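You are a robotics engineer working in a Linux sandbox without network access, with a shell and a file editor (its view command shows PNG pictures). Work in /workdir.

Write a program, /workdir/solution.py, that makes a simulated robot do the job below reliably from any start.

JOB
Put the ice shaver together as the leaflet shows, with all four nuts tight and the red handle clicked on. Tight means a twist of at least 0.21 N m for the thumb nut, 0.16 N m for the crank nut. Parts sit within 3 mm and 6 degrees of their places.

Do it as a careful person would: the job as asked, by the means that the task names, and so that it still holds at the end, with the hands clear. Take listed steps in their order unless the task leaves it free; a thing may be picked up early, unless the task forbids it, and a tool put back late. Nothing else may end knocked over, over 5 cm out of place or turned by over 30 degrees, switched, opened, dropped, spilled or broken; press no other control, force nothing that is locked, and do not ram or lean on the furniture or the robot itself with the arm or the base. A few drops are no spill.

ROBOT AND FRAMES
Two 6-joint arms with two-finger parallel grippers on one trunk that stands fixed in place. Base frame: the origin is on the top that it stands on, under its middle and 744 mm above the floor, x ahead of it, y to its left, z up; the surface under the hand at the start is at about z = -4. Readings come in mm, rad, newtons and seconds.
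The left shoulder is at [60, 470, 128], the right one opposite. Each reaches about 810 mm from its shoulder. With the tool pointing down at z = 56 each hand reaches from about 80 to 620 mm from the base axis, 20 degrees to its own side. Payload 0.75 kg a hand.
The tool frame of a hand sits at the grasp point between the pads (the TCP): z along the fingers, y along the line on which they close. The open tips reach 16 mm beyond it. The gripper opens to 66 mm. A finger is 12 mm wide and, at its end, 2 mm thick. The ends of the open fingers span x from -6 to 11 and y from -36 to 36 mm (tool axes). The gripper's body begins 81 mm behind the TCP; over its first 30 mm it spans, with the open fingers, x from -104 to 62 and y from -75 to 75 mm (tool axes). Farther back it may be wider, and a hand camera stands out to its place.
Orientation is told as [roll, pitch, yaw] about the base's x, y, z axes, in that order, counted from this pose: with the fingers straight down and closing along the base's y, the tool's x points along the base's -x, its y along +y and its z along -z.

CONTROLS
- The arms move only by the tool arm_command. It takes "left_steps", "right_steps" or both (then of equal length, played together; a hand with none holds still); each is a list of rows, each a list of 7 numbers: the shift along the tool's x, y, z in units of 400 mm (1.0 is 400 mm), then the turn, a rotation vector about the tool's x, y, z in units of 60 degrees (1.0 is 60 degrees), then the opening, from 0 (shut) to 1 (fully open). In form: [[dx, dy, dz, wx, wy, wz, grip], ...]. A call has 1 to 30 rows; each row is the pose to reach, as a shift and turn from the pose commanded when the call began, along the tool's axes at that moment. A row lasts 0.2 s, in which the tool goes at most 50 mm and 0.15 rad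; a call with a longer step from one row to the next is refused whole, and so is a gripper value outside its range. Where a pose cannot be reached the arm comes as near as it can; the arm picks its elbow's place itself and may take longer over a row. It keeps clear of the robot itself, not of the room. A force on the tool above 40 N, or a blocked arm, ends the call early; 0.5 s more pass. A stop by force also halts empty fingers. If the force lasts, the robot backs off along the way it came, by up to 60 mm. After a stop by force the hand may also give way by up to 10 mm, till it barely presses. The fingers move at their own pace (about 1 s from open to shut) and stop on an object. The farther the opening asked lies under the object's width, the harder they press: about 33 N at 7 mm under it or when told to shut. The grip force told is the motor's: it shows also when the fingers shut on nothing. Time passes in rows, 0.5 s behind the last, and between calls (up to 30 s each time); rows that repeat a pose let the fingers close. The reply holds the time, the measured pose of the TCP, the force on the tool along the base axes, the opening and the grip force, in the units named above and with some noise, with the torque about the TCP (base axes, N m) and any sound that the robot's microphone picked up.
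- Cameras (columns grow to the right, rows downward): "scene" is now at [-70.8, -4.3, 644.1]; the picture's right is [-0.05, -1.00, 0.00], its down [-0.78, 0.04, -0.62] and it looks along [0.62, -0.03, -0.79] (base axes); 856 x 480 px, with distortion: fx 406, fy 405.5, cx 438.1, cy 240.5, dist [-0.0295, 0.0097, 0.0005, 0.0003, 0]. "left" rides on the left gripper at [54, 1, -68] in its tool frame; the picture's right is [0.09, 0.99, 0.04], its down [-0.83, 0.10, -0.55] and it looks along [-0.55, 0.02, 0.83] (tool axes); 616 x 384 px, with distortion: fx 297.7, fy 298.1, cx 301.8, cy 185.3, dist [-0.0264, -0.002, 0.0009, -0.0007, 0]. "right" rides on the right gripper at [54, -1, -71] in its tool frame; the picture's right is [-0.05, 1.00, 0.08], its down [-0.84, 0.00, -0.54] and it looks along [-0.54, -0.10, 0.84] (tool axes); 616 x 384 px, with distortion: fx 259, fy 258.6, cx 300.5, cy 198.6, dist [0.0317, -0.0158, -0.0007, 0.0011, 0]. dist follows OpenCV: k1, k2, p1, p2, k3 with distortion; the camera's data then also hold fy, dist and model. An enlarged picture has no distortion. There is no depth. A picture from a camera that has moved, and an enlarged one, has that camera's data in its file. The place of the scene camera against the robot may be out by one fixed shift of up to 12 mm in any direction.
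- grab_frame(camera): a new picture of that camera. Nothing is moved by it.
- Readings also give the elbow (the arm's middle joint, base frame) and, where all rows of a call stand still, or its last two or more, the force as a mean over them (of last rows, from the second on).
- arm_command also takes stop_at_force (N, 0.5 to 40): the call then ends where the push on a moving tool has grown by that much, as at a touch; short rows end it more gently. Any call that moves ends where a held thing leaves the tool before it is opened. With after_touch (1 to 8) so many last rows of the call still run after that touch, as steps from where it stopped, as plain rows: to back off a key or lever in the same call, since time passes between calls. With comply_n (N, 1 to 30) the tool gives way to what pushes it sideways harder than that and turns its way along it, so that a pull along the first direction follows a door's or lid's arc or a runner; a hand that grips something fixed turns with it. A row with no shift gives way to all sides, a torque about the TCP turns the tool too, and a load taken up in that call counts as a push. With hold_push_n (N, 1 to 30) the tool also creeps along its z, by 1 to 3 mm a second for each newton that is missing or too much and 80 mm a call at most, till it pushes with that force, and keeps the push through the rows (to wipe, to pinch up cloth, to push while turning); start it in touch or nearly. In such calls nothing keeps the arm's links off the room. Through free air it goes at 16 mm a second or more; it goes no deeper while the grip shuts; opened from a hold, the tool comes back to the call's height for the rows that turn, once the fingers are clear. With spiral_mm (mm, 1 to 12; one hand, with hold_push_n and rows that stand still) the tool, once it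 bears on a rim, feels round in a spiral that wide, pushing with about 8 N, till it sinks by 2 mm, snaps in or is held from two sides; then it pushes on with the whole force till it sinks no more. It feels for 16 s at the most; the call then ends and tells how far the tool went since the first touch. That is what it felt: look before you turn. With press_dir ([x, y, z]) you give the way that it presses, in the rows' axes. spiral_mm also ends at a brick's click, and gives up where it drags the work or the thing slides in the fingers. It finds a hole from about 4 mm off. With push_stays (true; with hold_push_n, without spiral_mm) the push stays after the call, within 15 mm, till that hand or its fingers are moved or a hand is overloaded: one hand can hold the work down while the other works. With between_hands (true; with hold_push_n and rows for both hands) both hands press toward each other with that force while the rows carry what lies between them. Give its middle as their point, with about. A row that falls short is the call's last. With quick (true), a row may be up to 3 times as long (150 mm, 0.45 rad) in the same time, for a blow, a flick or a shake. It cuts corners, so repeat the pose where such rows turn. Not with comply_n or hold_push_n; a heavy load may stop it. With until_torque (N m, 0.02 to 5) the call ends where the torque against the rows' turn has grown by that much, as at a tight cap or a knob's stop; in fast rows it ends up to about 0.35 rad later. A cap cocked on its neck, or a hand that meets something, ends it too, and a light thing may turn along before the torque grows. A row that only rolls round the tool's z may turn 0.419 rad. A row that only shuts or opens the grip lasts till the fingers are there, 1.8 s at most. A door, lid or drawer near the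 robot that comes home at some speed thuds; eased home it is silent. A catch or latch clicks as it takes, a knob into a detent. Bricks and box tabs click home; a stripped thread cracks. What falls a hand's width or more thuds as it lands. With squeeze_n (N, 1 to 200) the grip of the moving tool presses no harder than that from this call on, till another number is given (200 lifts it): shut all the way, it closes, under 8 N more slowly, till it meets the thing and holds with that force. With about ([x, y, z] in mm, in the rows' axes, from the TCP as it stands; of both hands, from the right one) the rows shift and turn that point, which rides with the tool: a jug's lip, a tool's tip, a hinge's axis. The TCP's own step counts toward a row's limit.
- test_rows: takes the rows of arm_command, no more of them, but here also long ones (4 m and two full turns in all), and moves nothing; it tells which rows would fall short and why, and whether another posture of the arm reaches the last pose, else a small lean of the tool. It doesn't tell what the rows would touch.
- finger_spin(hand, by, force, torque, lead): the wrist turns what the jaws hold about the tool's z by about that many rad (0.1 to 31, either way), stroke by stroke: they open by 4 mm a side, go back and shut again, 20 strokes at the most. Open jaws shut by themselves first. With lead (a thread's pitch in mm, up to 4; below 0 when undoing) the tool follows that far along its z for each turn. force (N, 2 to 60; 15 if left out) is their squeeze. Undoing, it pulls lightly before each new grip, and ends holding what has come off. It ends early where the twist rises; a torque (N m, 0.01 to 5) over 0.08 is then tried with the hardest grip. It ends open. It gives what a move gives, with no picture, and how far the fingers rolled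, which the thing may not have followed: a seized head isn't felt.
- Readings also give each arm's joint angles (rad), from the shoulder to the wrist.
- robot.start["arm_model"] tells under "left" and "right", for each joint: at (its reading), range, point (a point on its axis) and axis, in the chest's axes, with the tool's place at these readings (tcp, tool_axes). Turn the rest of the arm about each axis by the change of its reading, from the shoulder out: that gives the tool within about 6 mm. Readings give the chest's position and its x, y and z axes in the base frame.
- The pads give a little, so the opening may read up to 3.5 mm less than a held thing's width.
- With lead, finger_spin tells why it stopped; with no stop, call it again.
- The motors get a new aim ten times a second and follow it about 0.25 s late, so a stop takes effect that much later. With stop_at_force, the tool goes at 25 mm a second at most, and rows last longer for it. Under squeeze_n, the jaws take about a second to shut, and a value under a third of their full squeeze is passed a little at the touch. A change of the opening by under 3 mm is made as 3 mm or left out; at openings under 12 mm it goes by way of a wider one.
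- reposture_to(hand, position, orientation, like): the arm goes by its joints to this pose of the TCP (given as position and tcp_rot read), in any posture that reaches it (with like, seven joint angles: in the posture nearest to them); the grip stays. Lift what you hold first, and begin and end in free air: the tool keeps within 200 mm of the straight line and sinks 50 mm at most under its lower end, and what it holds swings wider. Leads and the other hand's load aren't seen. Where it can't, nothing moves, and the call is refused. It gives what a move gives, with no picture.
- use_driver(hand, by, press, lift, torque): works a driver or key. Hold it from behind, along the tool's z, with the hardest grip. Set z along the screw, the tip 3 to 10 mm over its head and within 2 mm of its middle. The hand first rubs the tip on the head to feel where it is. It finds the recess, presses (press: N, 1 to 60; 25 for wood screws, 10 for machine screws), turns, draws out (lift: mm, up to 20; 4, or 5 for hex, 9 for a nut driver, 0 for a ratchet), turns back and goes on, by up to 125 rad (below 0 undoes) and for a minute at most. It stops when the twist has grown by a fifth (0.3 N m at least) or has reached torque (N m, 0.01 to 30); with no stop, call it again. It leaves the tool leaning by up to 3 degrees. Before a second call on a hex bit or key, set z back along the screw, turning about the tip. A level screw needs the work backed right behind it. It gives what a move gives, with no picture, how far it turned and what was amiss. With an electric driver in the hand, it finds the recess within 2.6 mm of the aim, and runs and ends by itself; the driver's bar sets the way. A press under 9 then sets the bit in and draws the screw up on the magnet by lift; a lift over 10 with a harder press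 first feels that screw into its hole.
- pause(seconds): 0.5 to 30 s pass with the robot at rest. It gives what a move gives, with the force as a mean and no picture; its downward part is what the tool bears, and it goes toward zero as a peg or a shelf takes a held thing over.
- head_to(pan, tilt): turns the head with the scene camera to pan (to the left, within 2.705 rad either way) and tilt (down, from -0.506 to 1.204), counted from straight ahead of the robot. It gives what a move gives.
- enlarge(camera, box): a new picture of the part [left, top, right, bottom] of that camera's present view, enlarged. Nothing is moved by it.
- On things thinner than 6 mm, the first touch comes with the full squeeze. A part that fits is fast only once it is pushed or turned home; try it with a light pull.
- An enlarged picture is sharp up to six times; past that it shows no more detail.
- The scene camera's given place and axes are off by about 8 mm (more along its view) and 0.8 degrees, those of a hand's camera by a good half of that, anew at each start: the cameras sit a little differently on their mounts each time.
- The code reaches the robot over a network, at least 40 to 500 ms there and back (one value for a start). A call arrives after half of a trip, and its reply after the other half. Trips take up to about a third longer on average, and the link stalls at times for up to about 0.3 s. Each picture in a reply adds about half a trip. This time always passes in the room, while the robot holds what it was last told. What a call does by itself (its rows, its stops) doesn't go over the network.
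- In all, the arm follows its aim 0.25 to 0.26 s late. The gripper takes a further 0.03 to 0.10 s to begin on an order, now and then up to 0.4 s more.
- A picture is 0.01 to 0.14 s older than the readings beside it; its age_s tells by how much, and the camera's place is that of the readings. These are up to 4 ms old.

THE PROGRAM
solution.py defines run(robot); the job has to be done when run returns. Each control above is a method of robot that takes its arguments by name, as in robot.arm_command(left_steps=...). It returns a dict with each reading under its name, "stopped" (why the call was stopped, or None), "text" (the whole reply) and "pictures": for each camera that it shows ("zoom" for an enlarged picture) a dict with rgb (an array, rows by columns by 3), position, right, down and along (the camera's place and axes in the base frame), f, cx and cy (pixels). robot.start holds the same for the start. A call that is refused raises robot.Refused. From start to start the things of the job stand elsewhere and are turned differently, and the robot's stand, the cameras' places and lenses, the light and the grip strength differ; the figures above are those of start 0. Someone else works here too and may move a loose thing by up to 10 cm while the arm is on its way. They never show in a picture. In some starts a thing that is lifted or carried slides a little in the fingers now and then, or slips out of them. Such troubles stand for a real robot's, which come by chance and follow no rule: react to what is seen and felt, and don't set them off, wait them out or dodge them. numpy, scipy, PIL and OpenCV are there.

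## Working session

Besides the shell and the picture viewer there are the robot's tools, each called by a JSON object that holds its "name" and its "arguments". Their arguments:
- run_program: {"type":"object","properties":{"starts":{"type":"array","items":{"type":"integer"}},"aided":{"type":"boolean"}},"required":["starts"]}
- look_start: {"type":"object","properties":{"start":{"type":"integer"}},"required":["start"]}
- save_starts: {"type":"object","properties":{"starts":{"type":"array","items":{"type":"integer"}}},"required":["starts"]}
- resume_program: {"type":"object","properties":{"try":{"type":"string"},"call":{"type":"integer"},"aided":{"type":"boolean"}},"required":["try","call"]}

Start 0 reads:
t: 0.0
left_position: [338.2, 101.9, 257.4]
left_tcp_rot: [0.017, 0.014, -0.005]
left_wrist_force: [-0.2, 0.2, -0.7]
left_torque: [-0.05, 0.01, 0.02]
left_grip_width: 66.0
left_grip_force: 0.0
left_joint angles: [0.923, 0.421, 0.0, 0.881, 0.002, 1.862, 0.916]
left_elbow: [166.9, 329.1, 378.0]
right_position: [294.5, -196.4, 280.5]
right_tcp_rot: [-0.016, 0.012, 0.005]
right_wrist_force: [-0.5, 0.0, -0.4]
right_torque: [0.0, 0.0, -0.01]
right_grip_width: 66.0
right_grip_force: 0.0
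right_joint angles: [0.862, 0.033, 0.0, 1.356, 0.0, 1.773, 0.857]
right_elbow: [105.2, -417.1, 425.9]
chest position: [0.0, -0.0, 128.0]
chest axes: [[1.0, 0.0, 0.0], [0.0, 1.0, 0.0], [0.0, 0.0, 1.0]]
head pan, tilt: [-0.047, 0.904]
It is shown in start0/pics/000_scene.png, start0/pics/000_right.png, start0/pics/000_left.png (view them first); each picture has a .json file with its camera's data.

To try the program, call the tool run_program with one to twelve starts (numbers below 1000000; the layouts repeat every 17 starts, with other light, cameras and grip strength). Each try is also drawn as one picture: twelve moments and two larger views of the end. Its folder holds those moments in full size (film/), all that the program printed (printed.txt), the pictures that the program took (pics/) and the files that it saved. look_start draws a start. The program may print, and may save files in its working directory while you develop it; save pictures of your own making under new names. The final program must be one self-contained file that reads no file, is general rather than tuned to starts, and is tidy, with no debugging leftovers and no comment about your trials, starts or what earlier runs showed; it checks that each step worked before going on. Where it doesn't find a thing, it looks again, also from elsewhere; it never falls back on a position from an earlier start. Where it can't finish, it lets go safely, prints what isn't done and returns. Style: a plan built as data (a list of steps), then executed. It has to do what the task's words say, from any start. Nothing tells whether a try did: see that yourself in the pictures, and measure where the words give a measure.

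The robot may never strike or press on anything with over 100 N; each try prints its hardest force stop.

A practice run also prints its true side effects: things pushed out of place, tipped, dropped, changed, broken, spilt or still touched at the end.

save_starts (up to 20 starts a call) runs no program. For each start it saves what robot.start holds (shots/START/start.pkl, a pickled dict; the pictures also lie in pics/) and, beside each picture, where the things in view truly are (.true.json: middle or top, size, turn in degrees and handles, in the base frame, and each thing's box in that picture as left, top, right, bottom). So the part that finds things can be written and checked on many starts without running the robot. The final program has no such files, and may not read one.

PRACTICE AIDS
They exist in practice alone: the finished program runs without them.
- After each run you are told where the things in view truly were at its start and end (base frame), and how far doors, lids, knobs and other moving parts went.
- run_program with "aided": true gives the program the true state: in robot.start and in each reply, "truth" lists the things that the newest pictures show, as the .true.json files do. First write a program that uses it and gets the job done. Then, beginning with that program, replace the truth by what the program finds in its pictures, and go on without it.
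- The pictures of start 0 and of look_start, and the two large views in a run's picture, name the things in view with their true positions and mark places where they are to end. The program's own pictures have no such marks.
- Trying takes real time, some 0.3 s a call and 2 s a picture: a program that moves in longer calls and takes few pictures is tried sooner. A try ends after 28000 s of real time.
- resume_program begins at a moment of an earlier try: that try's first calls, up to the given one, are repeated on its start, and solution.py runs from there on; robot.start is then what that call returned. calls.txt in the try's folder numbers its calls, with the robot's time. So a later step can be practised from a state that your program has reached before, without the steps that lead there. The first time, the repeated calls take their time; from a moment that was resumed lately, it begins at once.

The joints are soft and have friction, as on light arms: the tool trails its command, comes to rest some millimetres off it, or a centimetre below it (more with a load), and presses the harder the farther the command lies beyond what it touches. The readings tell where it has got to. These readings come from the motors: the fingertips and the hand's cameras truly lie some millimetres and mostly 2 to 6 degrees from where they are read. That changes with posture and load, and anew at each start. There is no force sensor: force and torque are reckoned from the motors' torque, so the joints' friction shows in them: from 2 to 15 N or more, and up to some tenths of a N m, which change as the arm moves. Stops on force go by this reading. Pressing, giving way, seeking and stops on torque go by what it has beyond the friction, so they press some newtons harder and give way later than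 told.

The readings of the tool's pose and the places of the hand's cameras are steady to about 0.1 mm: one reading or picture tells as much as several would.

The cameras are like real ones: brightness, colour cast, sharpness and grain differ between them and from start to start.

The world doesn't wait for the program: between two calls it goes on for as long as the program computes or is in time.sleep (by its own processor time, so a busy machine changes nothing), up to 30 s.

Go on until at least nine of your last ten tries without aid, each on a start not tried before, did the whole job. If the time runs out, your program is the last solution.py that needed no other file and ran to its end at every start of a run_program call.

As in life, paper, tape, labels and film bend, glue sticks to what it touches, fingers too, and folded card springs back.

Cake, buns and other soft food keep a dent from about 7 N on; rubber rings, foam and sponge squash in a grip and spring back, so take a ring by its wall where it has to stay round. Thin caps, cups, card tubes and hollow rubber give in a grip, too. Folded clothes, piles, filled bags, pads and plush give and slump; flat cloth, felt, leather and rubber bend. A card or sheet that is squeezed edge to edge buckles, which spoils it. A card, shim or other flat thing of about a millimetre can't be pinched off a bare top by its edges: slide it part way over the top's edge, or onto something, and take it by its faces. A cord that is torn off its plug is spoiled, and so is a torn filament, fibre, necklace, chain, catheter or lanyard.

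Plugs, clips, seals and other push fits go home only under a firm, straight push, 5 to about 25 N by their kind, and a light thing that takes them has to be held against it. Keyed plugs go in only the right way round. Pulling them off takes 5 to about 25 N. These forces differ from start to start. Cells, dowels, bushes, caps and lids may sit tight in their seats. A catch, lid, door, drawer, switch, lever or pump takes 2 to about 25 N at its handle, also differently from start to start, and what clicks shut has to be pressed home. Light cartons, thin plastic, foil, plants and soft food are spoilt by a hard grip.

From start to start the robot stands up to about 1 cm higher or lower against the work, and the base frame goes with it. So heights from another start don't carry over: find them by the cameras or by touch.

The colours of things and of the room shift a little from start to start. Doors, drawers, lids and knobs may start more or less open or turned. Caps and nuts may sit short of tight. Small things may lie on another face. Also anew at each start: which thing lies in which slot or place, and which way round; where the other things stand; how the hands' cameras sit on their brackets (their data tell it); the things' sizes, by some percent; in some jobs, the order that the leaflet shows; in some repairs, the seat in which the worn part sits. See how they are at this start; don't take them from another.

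```bash
cd /workdir && ls -laR . | head -50 && cat start0/pics/*.json && nproc && python3 -c "import cv2, scipy, numpy; print(cv2.__version__, scipy.__version__, numpy.__version__)"
```

```text
.:
total 16
drwxr-xr-x  4 agent agent 4096 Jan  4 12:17 .
drwxr-xr-x 22 root  root  4096 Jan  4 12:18 ..
drwxr-xr-x  2 agent agent 4096 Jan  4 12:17 pics
drwxr-xr-x  3 agent agent 4096 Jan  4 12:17 start0

./pics:
total 8
drwxr-xr-x 2 agent agent 4096 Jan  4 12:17 .
drwxr-xr-x 4 agent agent 4096 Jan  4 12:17 ..

./start0:
total 12
drwxr-xr-x 3 agent agent 4096 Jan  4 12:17 .
drwxr-xr-x 4 agent agent 4096 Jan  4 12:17 ..
drwxr-xr-x 2 agent agent 4096 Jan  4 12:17 pics

./start0/pics:
total 1156
drwxr-xr-x 2 agent agent   4096 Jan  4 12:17 .
drwxr-xr-x 3 agent agent   4096 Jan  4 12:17 ..
-rw-r--r-- 1 agent agent    271 Jan  1  1970 000_left.json
-rw-r--r-- 1 agent agent 312680 Jan  1  1970 000_left.png
-rw-r--r-- 1 agent agent    275 Jan  1  1970 000_right.json
-rw-r--r-- 1 agent agent 323192 Jan  1  1970 000_right.png
-rw-r--r-- 1 agent agent    273 Jan  1  1970 000_scene.json
-rw-r--r-- 1 agent agent 522971 Jan  1  1970 000_scene.png
{"position": [286.2, 102.1, 326.0], "right": [-0.0894, 0.9957, -0.0221], "down": [0.8358, 0.0871, 0.5422], "along": [0.5417, 0.03, -0.84], "f": 297.7, "cx": 301.8, "cy": 185.3, "fy": 298.1, "dist": [-0.0264, -0.002, 0.0009, -0.0007, 0], "model": "radial", "age_s": 0.027}{"position": [241.7, -195.8, 351.9], "right": [0.044, 0.9942, -0.0977], "down": [0.8484, 0.0145, 0.5292], "along": [0.5276, -0.1062, -0.8428], "f": 259.0, "cx": 300.5, "cy": 198.6, "fy": 258.6, "dist": [0.0317, -0.0158, -0.0007, 0.0011, 0], "model": "radial", "age_s": 0.021}{"position": [-70.8, -4.3, 644.1], "right": [-0.0477, -0.9989, 0.0], "down": [-0.7844, 0.0375, -0.6191], "along":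 [0.6184, -0.0296, -0.7853], "f": 406.0, "cx": 438.1, "cy": 240.5, "fy": 405.5, "dist": [-0.0295, 0.0097, 0.0005, 0.0003, 0], "model": "radial", "age_s": 0.023}2
4.12.0 1.16.1 2.3.5
```

View /workdir/start0/pics/000_scene.png

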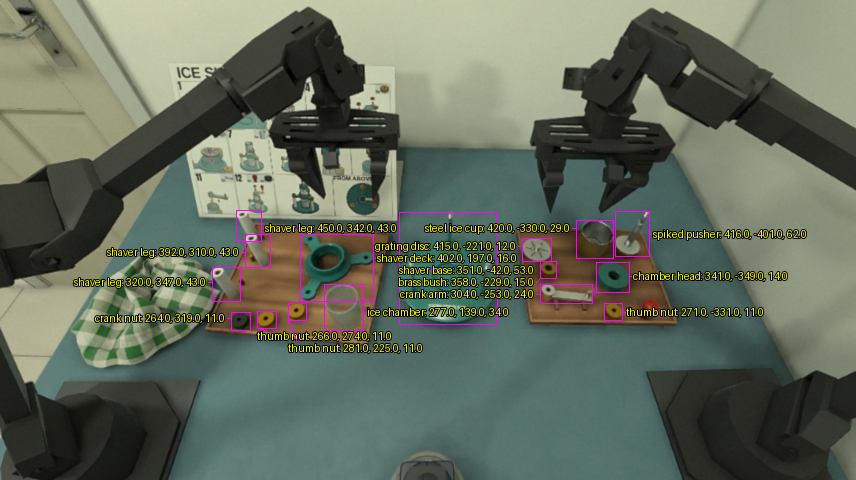

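View /workdir/start0/pics/000_right.png

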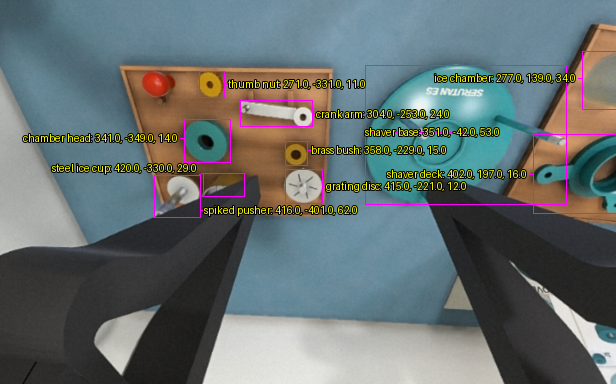

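View /workdir/start0/pics/000_left.png

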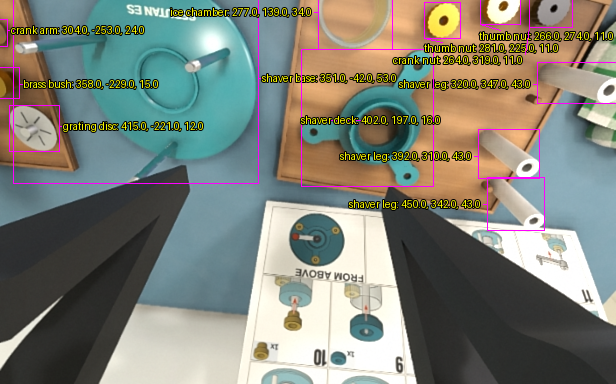

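{"name": "save_starts", "arguments": {"starts": [0,1,2,3,4,5,6,7,8,9,10,11,12,13,14,15,16]}}

```text
shots/0: start.pkl, pics/000_scene.true.json, pics/000_right.true.json, pics/000_left.true.json
shots/1: start.pkl, pics/000_scene.true.json, pics/000_right.true.json, pics/000_left.true.json
shots/2: start.pkl, pics/000_scene.true.json, pics/000_right.true.json, pics/000_left.true.json
shots/3: start.pkl, pics/000_scene.true.json, pics/000_right.true.json, pics/000_left.true.json
shots/4: start.pkl, pics/000_scene.true.json, pics/000_right.true.json, pics/000_left.true.json
shots/5: start.pkl, pics/000_scene.true.json, pics/000_right.true.json, pics/000_left.true.json
shots/6: start.pkl, pics/000_scene.true.json, pics/000_right.true.json, pics/000_left.true.json
shots/7: start.pkl, pics/000_scene.true.json, pics/000_right.true.json, pics/000_left.true.json
shots/8: start.pkl, pics/000_scene.true.json, pics/000_right.true.json, pics/000_left.true.json
shots/9: start.pkl, pics/000_scene.true.json, pics/000_right.true.json, pics/000_left.true.json
shots/10: start.pkl, pics/000_scene.true.json, pics/000_right.true.json, pics/000_left.true.json
shots/11: start.pkl, pics/000_scene.true.json, pics/000_right.true.json, pics/000_left.true.json
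shots/12: start.pkl, pics/000_scene.true.json, pics/000_right.true.json, pics/000_left.true.json
shots/13: start.pkl, pics/000_scene.true.json, pics/000_right.true.json, pics/000_left.true.json
shots/14: start.pkl, pics/000_scene.true.json, pics/000_right.true.json, pics/000_left.true.json
shots/15: start.pkl, pics/000_scene.true.json, pics/000_right.true.json, pics/000_left.true.json
shots/16: start.pkl, pics/000_scene.true.json, pics/000_right.true.json, pics/000_left.true.json
```

```bash
cd /workdir && ls -R shots/0; cat shots/0/pics/000_scene.true.json; python3 -c "
import pickle
d=pickle.load(open('shots/0/start.pkl','rb'))
for k,v in d.items():
    if k=='pictures':
        for c,p in v.items(): print(c,{a:(b if a!='rgb' else b.shape) for a,b in p.items()})
    else: print(k,':',v)
"
```

```text
shots/0:
pics
start.pkl

shots/0/pics:
000_left.json
000_left.png
000_left.true.json
000_right.json
000_right.png
000_right.true.json
000_scene.json
000_scene.png
000_scene.true.json
{"time_s": 0.0, "things": [{"name": "shaver base", "centre": [351.0, -42.0, 53.0], "size": [184.0, 184.0, 114.0], "yaw": -94.0, "tilt": 0, "foot_top_z": [-4.0, 110.0], "box": [399, 212, 497, 324]}, {"name": "steel ice cup", "centre": [420.0, -330.0, 29.0], "size": [59.0, 58.0, 51.0], "yaw": -54.0, "tilt": 0, "foot_top_z": [4.0, 54.0], "box": [576, 220, 613, 258]}, {"name": "shaver leg", "centre": [450.0, 342.0, 43.0], "size": [19.0, 19.0, 78.0], "yaw": 14.0, "tilt": 0, "foot_top_z": [4.0, 81.0], "box": [236, 210, 261, 241]}, {"name": "shaver leg", "centre": [392.0, 310.0, 43.0], "size": [19.0, 19.0, 78.0], "yaw": -58.0, "tilt": 0, "foot_top_z": [4.0, 81.0], "box": [245, 234, 270, 267]}, {"name": "shaver leg", "centre": [320.0, 347.0, 43.0], "size": [19.0, 19.0, 78.0], "yaw": -179.0, "tilt":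 0, "foot_top_z": [4.0, 81.0], "box": [212, 267, 240, 301]}, {"name": "shaver deck", "centre": [402.0, 197.0, 16.0], "size": [152.0, 135.0, 25.0], "yaw": -52.0, "tilt": 0, "foot_top_z": [4.0, 29.0], "box": [300, 234, 373, 301]}, {"name": "grating disc", "centre": [415.0, -221.0, 12.0], "size": [56.0, 56.0, 16.0], "yaw": 89.0, "tilt": 0, "foot_top_z": [4.0, 19.0], "box": [522, 238, 551, 261]}, {"name": "ice chamber", "centre": [277.0, 139.0, 34.0], "size": [56.0, 56.0, 60.0], "yaw": 128.0, "tilt": 0, "foot_top_z": [4.0, 64.0], "box": [324, 284, 363, 330]}, {"name": "spiked pusher", "centre": [416.0, -401.0, 62.0], "size": [47.0, 47.0, 110.0], "yaw": 128.0, "tilt": 0, "foot_top_z": [7.0, 117.0], "box": [615, 211, 649, 256]}, {"name": "chamber head", "centre": [341.0, -349.0, 14.0], "size": [56.0, 56.0, 21.0], "yaw": 174.0, "tilt": 0, "foot_top_z": [4.0, 25.0], "box": [596, 262, 629, 292]}, {"name": "brass bush", "centre": [358.0, -229.0, 15.0], "size": [29.0, 29.0, 22.0], "yaw": 71.0, "tilt": 0, "foot_top_z": [4.0, 26.0], "box": [540, 261, 556, 278]}, {"name": "crank arm", "centre": [304.0, -253.0, 24.0], "size": [92.0, 23.0, 27.0], "yaw": -98.0, "tilt": 0, "foot_top_z": [11.0, 38.0], "box": [540, 284, 592, 303]}, {"name": "thumb nut", "centre": [271.0, -331.0, 11.0], "size": [27.0, 27.0, 15.0], "yaw": -20.0, "tilt": 0, "foot_top_z": [4.0, 18.0], "box": [604, 303, 622, 320]}, {"name": "thumb nut", "centre": [266.0, 274.0, 11.0], "size": [27.0, 27.0, 15.0], "yaw": -10.0, "tilt": 0, "foot_top_z": [4.0, 18.0], "box": [257, 311, 276, 328]}, {"name": "thumb nut", "centre": [281.0, 225.0, 11.0], "size": [27.0, 27.0, 15.0], "yaw": 10.0, "tilt": 0, "foot_top_z": [4.0, 18.0], "box": [288, 303, 306, 320]}, {"name": "crank nut", "centre": [264.0, 319.0, 11.0], "size": [27.0, 27.0, 15.0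], "yaw": -90.0, "tilt": 0, "foot_top_z": [4.0, 18.0], "box": [231, 312, 250, 330]}]}stopped : None
text : t: 0.0
left_position: [338.2, 101.9, 257.4]
left_tcp_rot: [0.017, 0.014, -0.005]
left_wrist_force: [-0.2, 0.2, -0.7]
left_torque: [-0.05, 0.01, 0.02]
left_grip_width: 66.0
left_grip_force: 0.0
left_joint angles: [0.923, 0.421, 0.0, 0.881, 0.002, 1.862, 0.916]
left_elbow: [166.9, 329.1, 378.0]
right_position: [294.5, -196.4, 280.5]
right_tcp_rot: [-0.016, 0.012, 0.005]
right_wrist_force: [-0.5, 0.0, -0.4]
right_torque: [0.0, 0.0, -0.01]
right_grip_width: 66.0
right_grip_force: 0.0
right_joint angles: [0.862, 0.033, 0.0, 1.356, 0.0, 1.773, 0.857]
right_elbow: [105.2, -417.1, 425.9]
chest position: [0.0, -0.0, 128.0]
chest axes: [[1.0, 0.0, 0.0], [0.0, 1.0, 0.0], [0.0, 0.0, 1.0]]
head pan, tilt: [-0.047, 0.904]
t : 0.0
left_position : [338.2, 101.9, 257.4]
left_tcp_rot : [0.017, 0.014, -0.005]
left_wrist_force : [-0.2, 0.2, -0.7]
left_torque : [-0.05, 0.01, 0.02]
left_grip_width : 66.0
left_grip_force : 0.0
left_joint angles : [0.923, 0.421, 0.0, 0.881, 0.002, 1.862, 0.916]
left_elbow : [166.9, 329.1, 378.0]
right_position : [294.5, -196.4, 280.5]
right_tcp_rot : [-0.016, 0.012, 0.005]
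right_wrist_force : [-0.5, 0.0, -0.4]
right_torque : [0.0, 0.0, -0.01]
right_grip_width : 66.0
right_grip_force : 0.0
right_joint angles : [0.862, 0.033, 0.0, 1.356, 0.0, 1.773, 0.857]
right_elbow : [105.2, -417.1, 425.9]
chest position : [0.0, -0.0, 128.0]
chest axes : [[1.0, 0.0, 0.0], [0.0, 1.0, 0.0], [0.0, 0.0, 1.0]]
head pan, tilt : [-0.047, 0.904]
scene {'position': array([-70.8,  -4.3, 644.1]), 'right': array([-0.0477, -0.9989,  0.    ]), 'down': array([-0.7844,  0.0375, -0.6191]), 'along': array([ 0.6184, -0.0296, -0.7853]), 'f': 406.0, 'cx': 438.1, 'cy': 240.5, 'fy': 405.5, 'dist': array([-0.0295,  0.0097,  0.0005,  0.0003,  0.    ]), 'model': 'radial', 'age_s': 0.023, 'rgb': (480, 856, 3)}
right {'position': array([ 241.7, -195.8,  351.9]), 'right': array([ 0.044 ,  0.9942, -0.0977]), 'down': array([0.8484, 0.0145, 0.5292]), 'along': array([ 0.5276, -0.1062, -0.8428]), 'f': 259.0, 'cx': 300.5, 'cy': 198.6, 'fy': 258.6, 'dist': array([ 0.0317, -0.0158, -0.0007,  0.0011,  0.    ]), 'model': 'radial', 'age_s': 0.021, 'rgb': (384, 616, 3)}
left {'position': array([286.2, 102.1, 326. ]), 'right': array([-0.0894,  0.9957, -0.0221]), 'down': array([0.8358, 0.0871, 0.5422]), 'along': array([ 0.5417,  0.03  , -0.84  ]), 'f': 297.7, 'cx': 301.8, 'cy': 185.3, 'fy': 298.1, 'dist': array([-0.0264, -0.002 ,  0.0009, -0.0007,  0.    ]), 'model': 'radial', 'age_s': 0.027, 'rgb': (384, 616, 3)}
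arm_model : {'left': {'at': [0.92293, 0.4208, 0.0, 0.88209, 0.00087, 1.86244, 0.91717], 'range': [[-3.05433, 3.05433], [-1.81514, 1.22173], [0.0, 0.0], [0.03491, 3.10669], [-3.05433, 3.05433], [-1.8326, 2.19911], [-3.05433, 3.05433]], 'point': [[60.0, 470.0, -48.0], [60.0, 470.0, 0.0], [60.0, 470.0, 0.0], [166.8, 328.9, 249.5], [283.1, 175.2, 302.5], [341.3, 98.3, 329.0], [339.8, 100.2, 224.3]], 'axis': [[0.0, 0.0, -1.0], [0.7974, 0.6035, 0.0], [0.0, 0.0, 0.0], [0.7974, 0.6035, 0.0], [-0.5819, 0.7689, -0.2648], [0.7975, 0.6033, -0.0008], [0.0149, -0.0183, 0.9997]], 'slides': [False, False, False, False, False, False, False], 'tcp': [338.4, 101.9, 129.3], 'tool_axes': [[-0.9999, 0.0051, 0.0142], [0.0053, 0.9998, 0.0183], [-0.0141, 0.0183, -0.9997]]}, 'right': {'at': [0.86254, 0.03334, 0.0, 1.35525, -0.00035, 1.77378, 0.85696], 'range': [[-3.05433, 3.05433], [-1.81514, 1.22173], [0.0, 0.0], [0.03491, 3.10669], [-3.05433, 3.05433], [-1.8326, 2.19911], [-3.05433, 3.05433]], 'point': [[60.0, -470.0, -48.0], [60.0, -470.0, 0.0], [60.0, -470.0, 0.0], [105.2, -417.2, 297.9], [233.2, -267.8, 334.1], [297.1, -193.1, 352.3], [295.7, -194.8, 247.5]], 'axis': [[0.0, 0.0, 1.0], [-0.7595, 0.6505, 0.0], [0.0, 0.0, 0.0], [-0.7595, 0.6505, 0.0], [0.6397, 0.7469, 0.1812], [-0.7595, 0.6505, -0.0004], [-0.0133, -0.016, -0.9998]], 'slides': [False, False, False, False, False, False, False], 'tcp': [294.5, -196.3, 152.6], 'tool_axes': [[-0.9999, -0.0047, 0.0126], [-0.0049, 0.9999, -0.016], [-0.0125, -0.016, -0.9998]]}}
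```

View /workdir/shots/0/pics/000_scene.png

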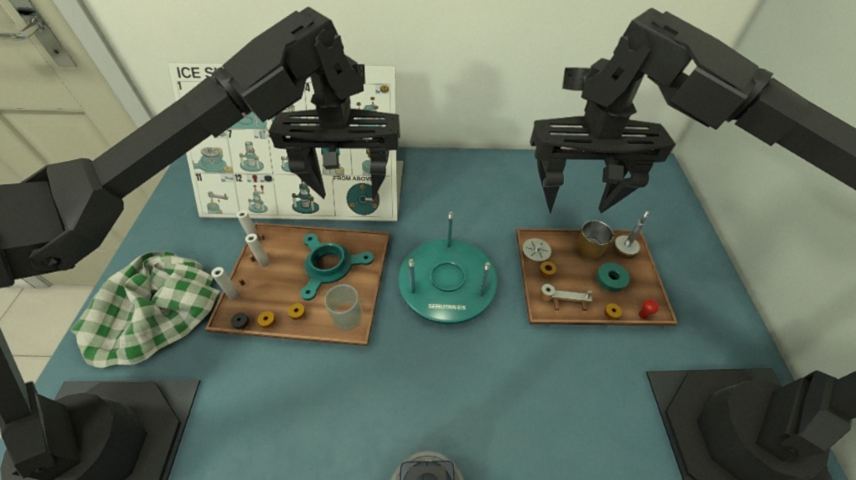

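```bash
cd /workdir && mkdir -p dev && python3 -c "
from PIL import Image
for k in range(2):
    W=Image.new('RGB',(856*2,360*5))
    for j in range(9):
        i=k*9+j
        if i>16: break
        im=Image.open(f'shots/{i}/pics/000_scene.png').crop((0,40,856,400))
        W.paste(im,((j%2)*856,(j//2)*360))
    W.save(f'dev/m{k}.png')
"
cat > solution.py <<'E'
import numpy as np
def run(robot):
    n=6
    r=robot.arm_command(left_steps=[[0.25*(i+1)/n,0.65*(i+1)/n,0,0,0,0,1] for i in range(n)],right_steps=[[0.15*(i+1)/n,-0.5*(i+1)/n,0,0,0,0,1] for i in range(n)])
    print(r['text']); print(r.keys(), r['pictures'].keys())
    r=robot.arm_command(left_steps=[[0,0.4*(i+1)/n,0,0,0,0,1] for i in range(n)],right_steps=[[0,-0.35*(i+1)/n,0,0,0,0,1] for i in range(n)])
    print(r['text'])
    r=robot.grab_frame(camera='scene'); print(r['text'])
    for box in ([160,55,410,225],[165,60,290,145],[280,60,405,145],[175,120,300,225],[280,120,405,225],[200,205,400,350],[385,205,510,330],[505,205,685,335]):
        r=robot.enlarge(camera='scene',box=box); print(r['text'])
        print({k:(v if k!='rgb' else v.shape) for k,v in r['pictures']['zoom'].items()})
E
```

```text
(no output)
```

{"name": "run_program", "arguments": {"starts": [0], "aided": true}}

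```text
start 0: the program ran to its end; ended at 5 s after 11 calls; force stops 0; side effects: none; picture: runs/002_start0/film.png
truly, at the start (base frame, mm): shaver base middle [351.0, -42.0, 53.0], turned -94.0 degrees; steel ice cup middle [420.0, -330.0, 29.0], turned -54.0 degrees; shaver leg middle [450.0, 342.0, 43.0], turned 14.0 degrees; shaver leg middle [392.0, 310.0, 43.0], turned -58.0 degrees; shaver leg middle [320.0, 347.0, 43.0], turned -179.0 degrees; shaver deck middle [402.0, 197.0, 16.0], turned -52.0 degrees; grating disc middle [415.0, -221.0, 12.0], turned 89.0 degrees; ice chamber middle [277.0, 139.0, 34.0], turned 128.0 degrees; spiked pusher middle [416.0, -401.0, 62.0], turned 128.0 degrees; chamber head middle [341.0, -349.0, 14.0], turned 174.0 degrees; brass bush middle [358.0, -229.0, 15.0], turned 71.0 degrees; crank arm middle [304.0, -253.0, 24.0], turned -98.0 degrees; thumb nut middle [271.0, -331.0, 11.0], turned -20.0 degrees; thumb nut middle [266.0, 274.0, 11.0], turned -10.0 degrees; thumb nut middle [281.0, 225.0, 11.0], turned 10.0 degrees; crank nut middle [264.0, 319.0, 11.0], turned -90.0 degrees
truly, at the end (base frame, mm): shaver base middle [351.0, -42.0, 53.0], turned -94.0 degrees; steel ice cup middle [420.0, -330.0, 29.0], turned -54.0 degrees; shaver leg middle [450.0, 342.0, 43.0], turned 14.0 degrees; shaver leg middle [392.0, 310.0, 43.0], turned -58.0 degrees; shaver leg middle [320.0, 347.0, 43.0], turned -179.0 degrees; shaver deck middle [402.0, 197.0, 16.0], turned -52.0 degrees; grating disc middle [415.0, -221.0, 12.0], turned 89.0 degrees; ice chamber middle [277.0, 139.0, 34.0], turned 128.0 degrees; spiked pusher middle [416.0, -401.0, 62.0], turned 128.0 degrees; chamber head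 middle [341.0, -349.0, 14.0], turned 174.0 degrees; brass bush middle [358.0, -229.0, 15.0], turned 71.0 degrees; crank arm middle [304.0, -253.0, 24.0], turned -98.0 degrees; thumb nut middle [271.0, -331.0, 11.0], turned -20.0 degrees; thumb nut middle [266.0, 274.0, 11.0], turned -10.0 degrees; thumb nut middle [281.0, 225.0, 11.0], turned 10.0 degrees; crank nut middle [264.0, 319.0, 11.0], turned -90.0 degrees
 axes: [[1.0, 0.0, 0.0], [0.0, 1.0, 0.0], [0.0, 0.0, 1.0]]
head pan, tilt: [-0.047, 0.904]
taken
2.76 times; it has an f, cx and cy of its own
{'position': array([-70.8,  -4.3, 644.1]), 'right': array([-0.0477, -0.9989,  0.    ]), 'down': array([-0.7844,  0.0375, -0.6191]), 'along': array([ 0.6184, -0.0296, -0.7853]), 'f': 1121.2, 'cx': 857.3, 'cy': 522.0, 'age_s': 0.034, 'rgb': (479, 856, 3)}
5.47 times; it has an f, cx and cy of its own
{'position': array([-70.8,  -4.3, 644.1]), 'right': array([-0.0477, -0.9989,  0.    ]), 'down': array([-0.7844,  0.0375, -0.6191]), 'along': array([ 0.6184, -0.0296, -0.7853]), 'f': 2220.8, 'cx': 1594.8, 'cy': 1005.5, 'age_s': 0.047, 'rgb': (479, 856, 3)}
5.52 times; it has an f, cx and cy of its own
{'position': array([-70.8,  -4.3, 644.1]), 'right': array([-0.0477, -0.9989,  0.    ]), 'down': array([-0.7844,  0.0375, -0.6191]), 'along': array([ 0.6184, -0.0296, -0.7853]), 'f': 2240.1, 'cx': 960.1, 'cy': 1007.7, 'age_s': 0.047, 'rgb': (479, 856, 3)}
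4.49 times; it has an f, cx and cy of its own
{'position': array([-70.8,  -4.3, 644.1]), 'right': array([-0.0477, -0.9989,  0.    ]), 'down': array([-0.7844,  0.0375, -0.6191]), 'along': array([ 0.6184, -0.0296, -0.7853]), 'f': 1822.1, 'cx': 1337.5, 'cy': 549.2, 'age_s': 0.037, 'rgb': (479, 856, 3)}
4.52 times; it has an f, cx and cy of its own
{'position': array([-70.8,  -4.3, 644.1]), 'right': array([-0.0477, -0.9989,  0.    ]), 'down': array([-0.7844,  0.0375, -0.6191]), 'along': array([ 0.6184, -0.0296, -0.7853]), 'f': 1835.1, 'cx': 862.8, 'cy': 549.3, 'age_s': 0.05, 'rgb': (479, 856, 3)}
3.26 times; it has an f, cx and cy of its own
{'position': array([-70.8,  -4.3, 644.1]), 'right': array([-0.0477, -0.9989,  0.    ]), 'down': array([-0.7844,  0.0375, -0.6191]), 'along': array([ 0.6184, -0.0296, -0.7853]), 'f': 1325.4, 'cx': 883.0, 'cy': 117.4, 'age_s': 0.05, 'rgb': (479, 856, 3)}
3.82 times; it has an f, cx and cy of its own
{'position': array([-70.8,  -4.3, 644.1]), 'right': array([-0.0477, -0.9989,  0.    ]), 'down': array([-0.7844,  0.0375, -0.6191]), 'along': array([ 0.6184, -0.0296, -0.7853]), 'f': 1552.0, 'cx': 391.9, 'cy': 135.8, 'age_s': 0.039, 'rgb': (479, 856, 3)}
3.64 times; it has an f, cx and cy of its own
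{'position': array([-70.8,  -4.3, 644.1]), 'right': array([-0.0477, -0.9989,  0.    ]), 'down': array([-0.7844,  0.0375, -0.6191]), 'along': array([ 0.6184, -0.0296, -0.7853]), 'f': 1479.6, 'cx': -148.5, 'cy': 131.0, 'age_s': 0.029, 'rgb': (479, 856, 3)}
```

View /workdir/dev/m0.png

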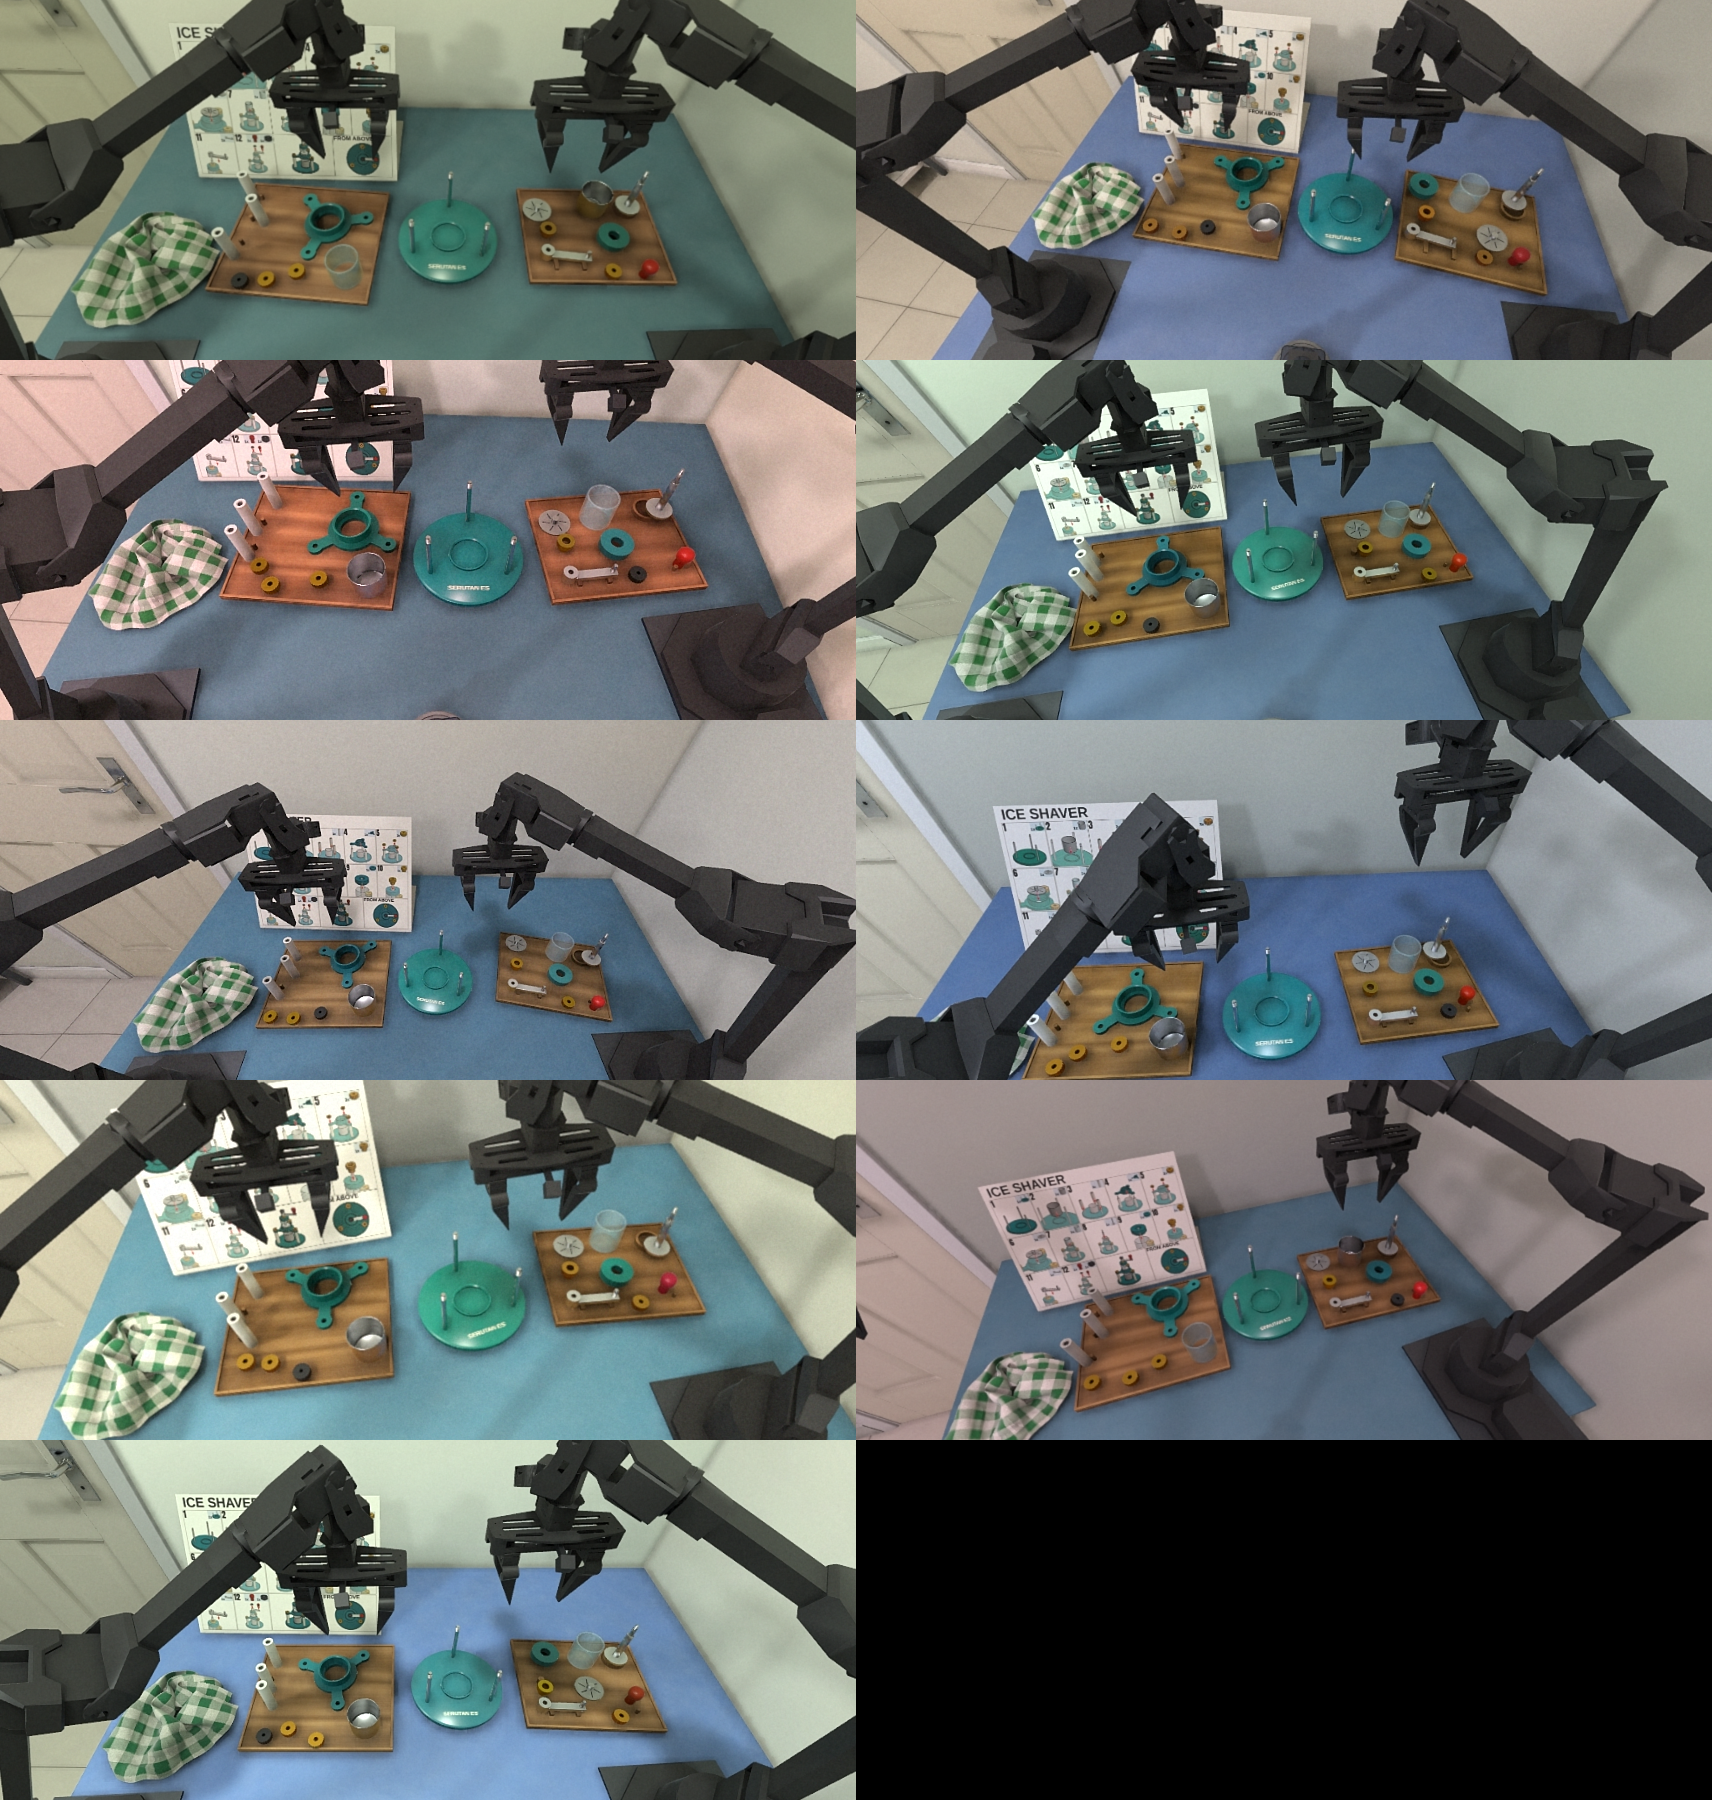

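View /workdir/dev/m1.png

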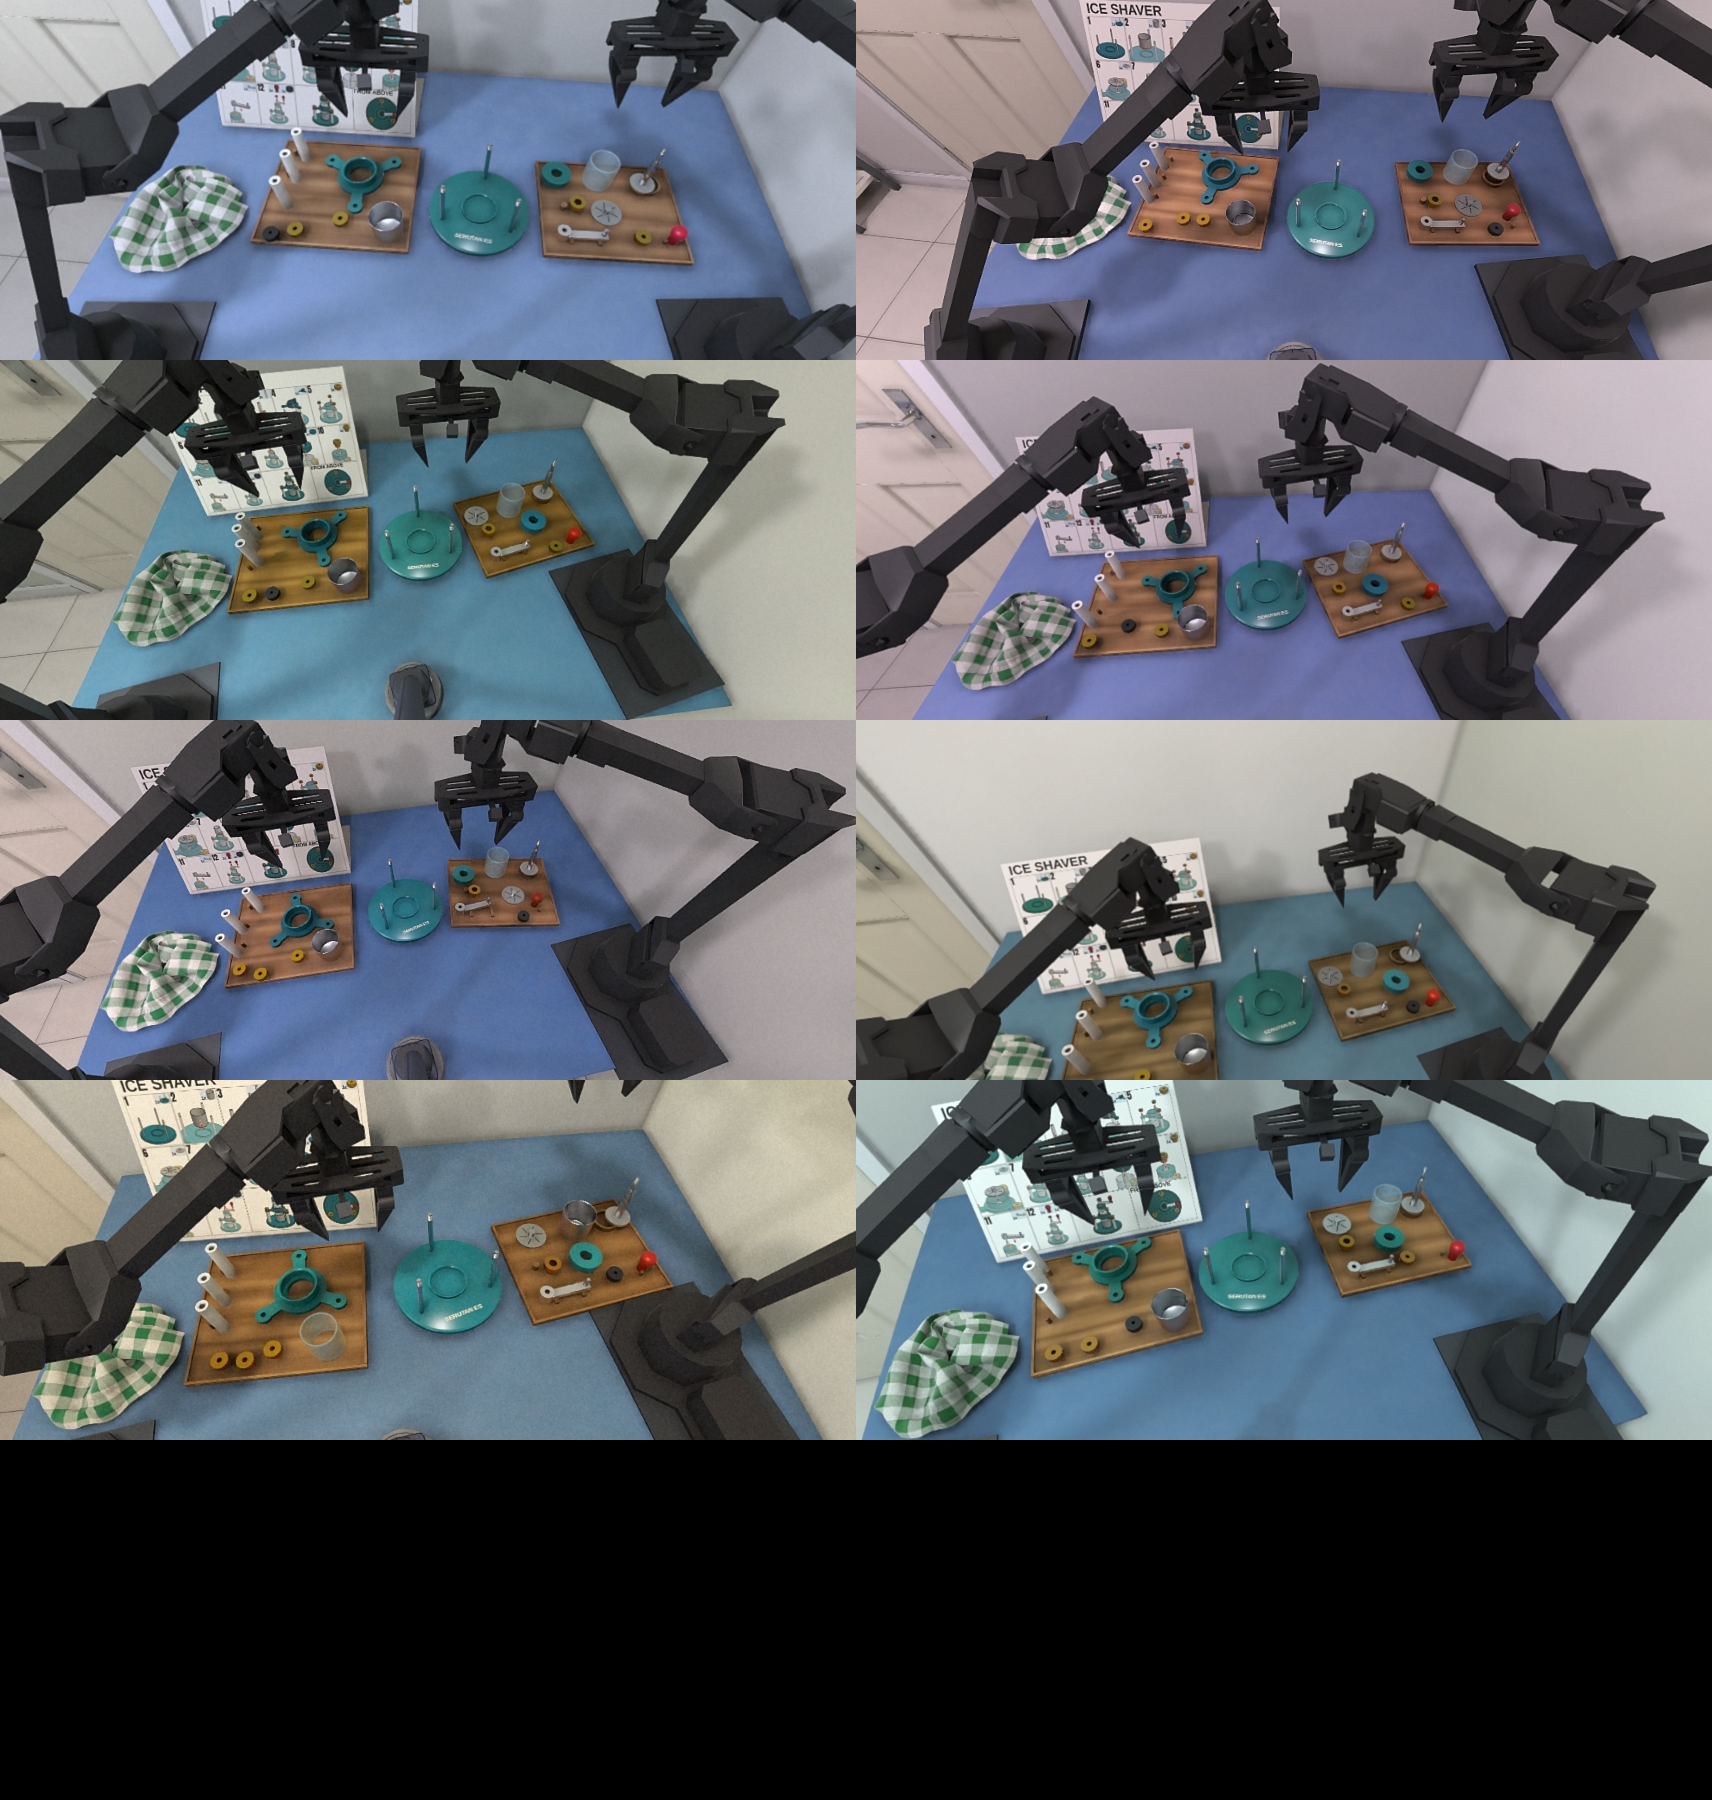

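```bash
cd /workdir && ls runs/002_start0 runs/002_start0/pics runs/002_start0/film; head -50 runs/002_start0/printed.txt; cat runs/002_start0/calls.txt
```

```text
runs/002_start0:
calls.txt
film
film.png
pics
printed.txt
solution.py

runs/002_start0/film:
00_0s.png
01_0s.png
02_0s.png
03_4s.png
04_4s.png
05_4s.png
06_4s.png
07_4s.png
08_4s.png
09_5s.png
10_5s.png
11_5s.png

runs/002_start0/pics:
000_left.json
000_left.png
000_right.json
000_right.png
000_scene.json
000_scene.png
003_scene.json
003_scene.png
004_zoom.json
004_zoom.png
005_zoom.json
005_zoom.png
006_zoom.json
006_zoom.png
007_zoom.json
007_zoom.png
008_zoom.json
008_zoom.png
009_zoom.json
009_zoom.png
010_zoom.json
010_zoom.png
011_zoom.json
011_zoom.png
t: 1.8
left_position: [240.1, 360.4, 263.1]
left_tcp_rot: [0.005, 0.007, -0.005]
left_wrist_force: [2.6, -3.6, 3.3]
left_torque: [-0.13, -0.07, 0.08]
left_grip_width: 66.0
left_grip_force: 0.1
left_joint angles: [0.546, -0.476, 0.0, 1.909, 0.0, 1.717, 0.541]
left_elbow: [-11.9, 514.0, 422.1]
right_position: [236.5, -394.8, 285.0]
right_tcp_rot: [-0.005, 0.012, 0.002]
right_wrist_force: [4.2, 3.4, 4.2]
right_torque: [0.01, -0.13, -0.12]
right_grip_width: 66.0
right_grip_force: 0.0
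right_joint angles: [0.403, -0.522, 0.0, 1.868, 0.0, 1.808, 0.4]
right_elbow: [-30.0, -508.0, 418.1]
left joints allow a turn about the tool's z of: [3.491, -2.443]
right joints allow a turn about the tool's z of: [2.618, -3.316]
chest position: [0.0, -0.0, 128.0]
chest axes: [[1.0, 0.0, 0.0], [0.0, 1.0, 0.0], [0.0, 0.0, 1.0]]
head pan, tilt: [-0.047, 0.904]
dict_keys(['stopped', 'text', 't', 'left_position', 'left_tcp_rot', 'left_wrist_force', 'left_torque', 'left_grip_width', 'left_grip_force', 'left_joint angles', 'left_elbow', 'right_position', 'right_tcp_rot', 'right_wrist_force', 'right_torque', 'right_grip_width', 'right_grip_force', 'right_joint angles', 'right_elbow', "left joints allow a turn about the tool's z of", "right joints allow a turn about the tool's z of", 'chest position', 'chest axes', 'head pan, tilt', 'truth', 'pictures']) dict_keys([])
t: 3.6
left_position: [237.6, 523.6, 260.9]
left_tcp_rot: [-0.005, 0.018, -0.005]
left_wrist_force: [-3.5, -1.6, -4.7]
left_torque: [-0.06, 0.15, 0.09]
left_grip_width: 66.0
left_grip_force: 0.0
left_joint angles: [-0.291, -0.555, 0.0, 1.97, 0.0, 1.744, -0.297]
left_elbow: [-42.9, 439.0, 414.0]
right_position: [232.5, -535.8, 283.3]
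right_tcp_rot: [0.005, 0.022, 0.001]
right_wrist_force: [-3.1, 2.2, -4.0]
right_torque: [-0.03, 0.15, -0.12]
right_grip_width: 66.0
right_grip_force: 0.1
right_joint angles: [-0.361, -0.541, 0.0, 1.887, -0.003, 1.819, -0.365]
right_elbow: [-36.9, -433.0, 416.0]
left joints allow a turn about the tool's z of: [2.618, -3.316]
right joints allow a turn about the tool's z of: [3.316, -2.618]
chest position: [0.0, -0.0, 128.0]
chest axes: [[1.0, 0.0, 0.0], [0.0, 1.0, 0.0], [0.0, 0.0, 1.0]]
head pan, tilt: [-0.047, 0.904]
taken
2.76 times; it has an f, cx and cy of its own
{'position': array([-70.8,  -4.3, 644.1]), 'right': array([-0.0477, -0.9989,  0.    ]), 'down': array([-0.7844,  0.0375, -0.6191]), 'along': array([ 0.6184, -0.0296, -0.7853]), 'f': 1121.2, 'cx': 857.3, 'cy': 522.0, 'age_s': 0.034, 'rgb': (479, 856, 3)}
5.47 times; it has an f, cx and cy of its own
{'position': array([-70.8,  -4.3, 644.1]), 'right': array([-0.0477, -0.9989,  0.    ]), 'down': array([-0.7844,  0.0375, -0.6191]), 'along': array([ 0.6184, -0.0296, -0.7853]), 'f': 2220.8, 'cx': 1594.8, 'cy': 1005.5, 'age_s': 0.047, 'rgb': (479, 856, 3)}
1 1.8 s arm_command
2 3.6 s arm_command
3 3.8 s grab_frame
4 4.0 s enlarge
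5 4.1 s enlarge
6 4.3 s enlarge
7 4.5 s enlarge
8 4.7 s enlarge
9 4.9 s enlarge
10 5.1 s enlarge
11 5.3 s enlarge
```

```bash
cd /workdir && cat > dev/mont.py <<'E'
import sys
from PIL import Image
out=sys.argv[1]; nc=int(sys.argv[2]); sc=float(sys.argv[3]); fs=sys.argv[4:]
ims=[Image.open(f).convert('RGB') for f in fs]
ims=[i.resize((int(i.width*sc),int(i.height*sc)),Image.LANCZOS) for i in ims]
w=max(i.width for i in ims);h=max(i.height for i in ims)
W=Image.new('RGB',(w*nc,h*((len(ims)+nc-1)//nc)))
for j,i in enumerate(ims): W.paste(i,((j%nc)*w,(j//nc)*h))
W.save(out)
E
P=runs/002_start0/pics; python3 dev/mont.py dev/a.png 2 1 $P/00[5678]_zoom.png;  python3 dev/mont.py dev/b.png 2 1 $P/009_zoom.png $P/01[01]_zoom.png $P/003_scene.png
```

```text
(no output)
```

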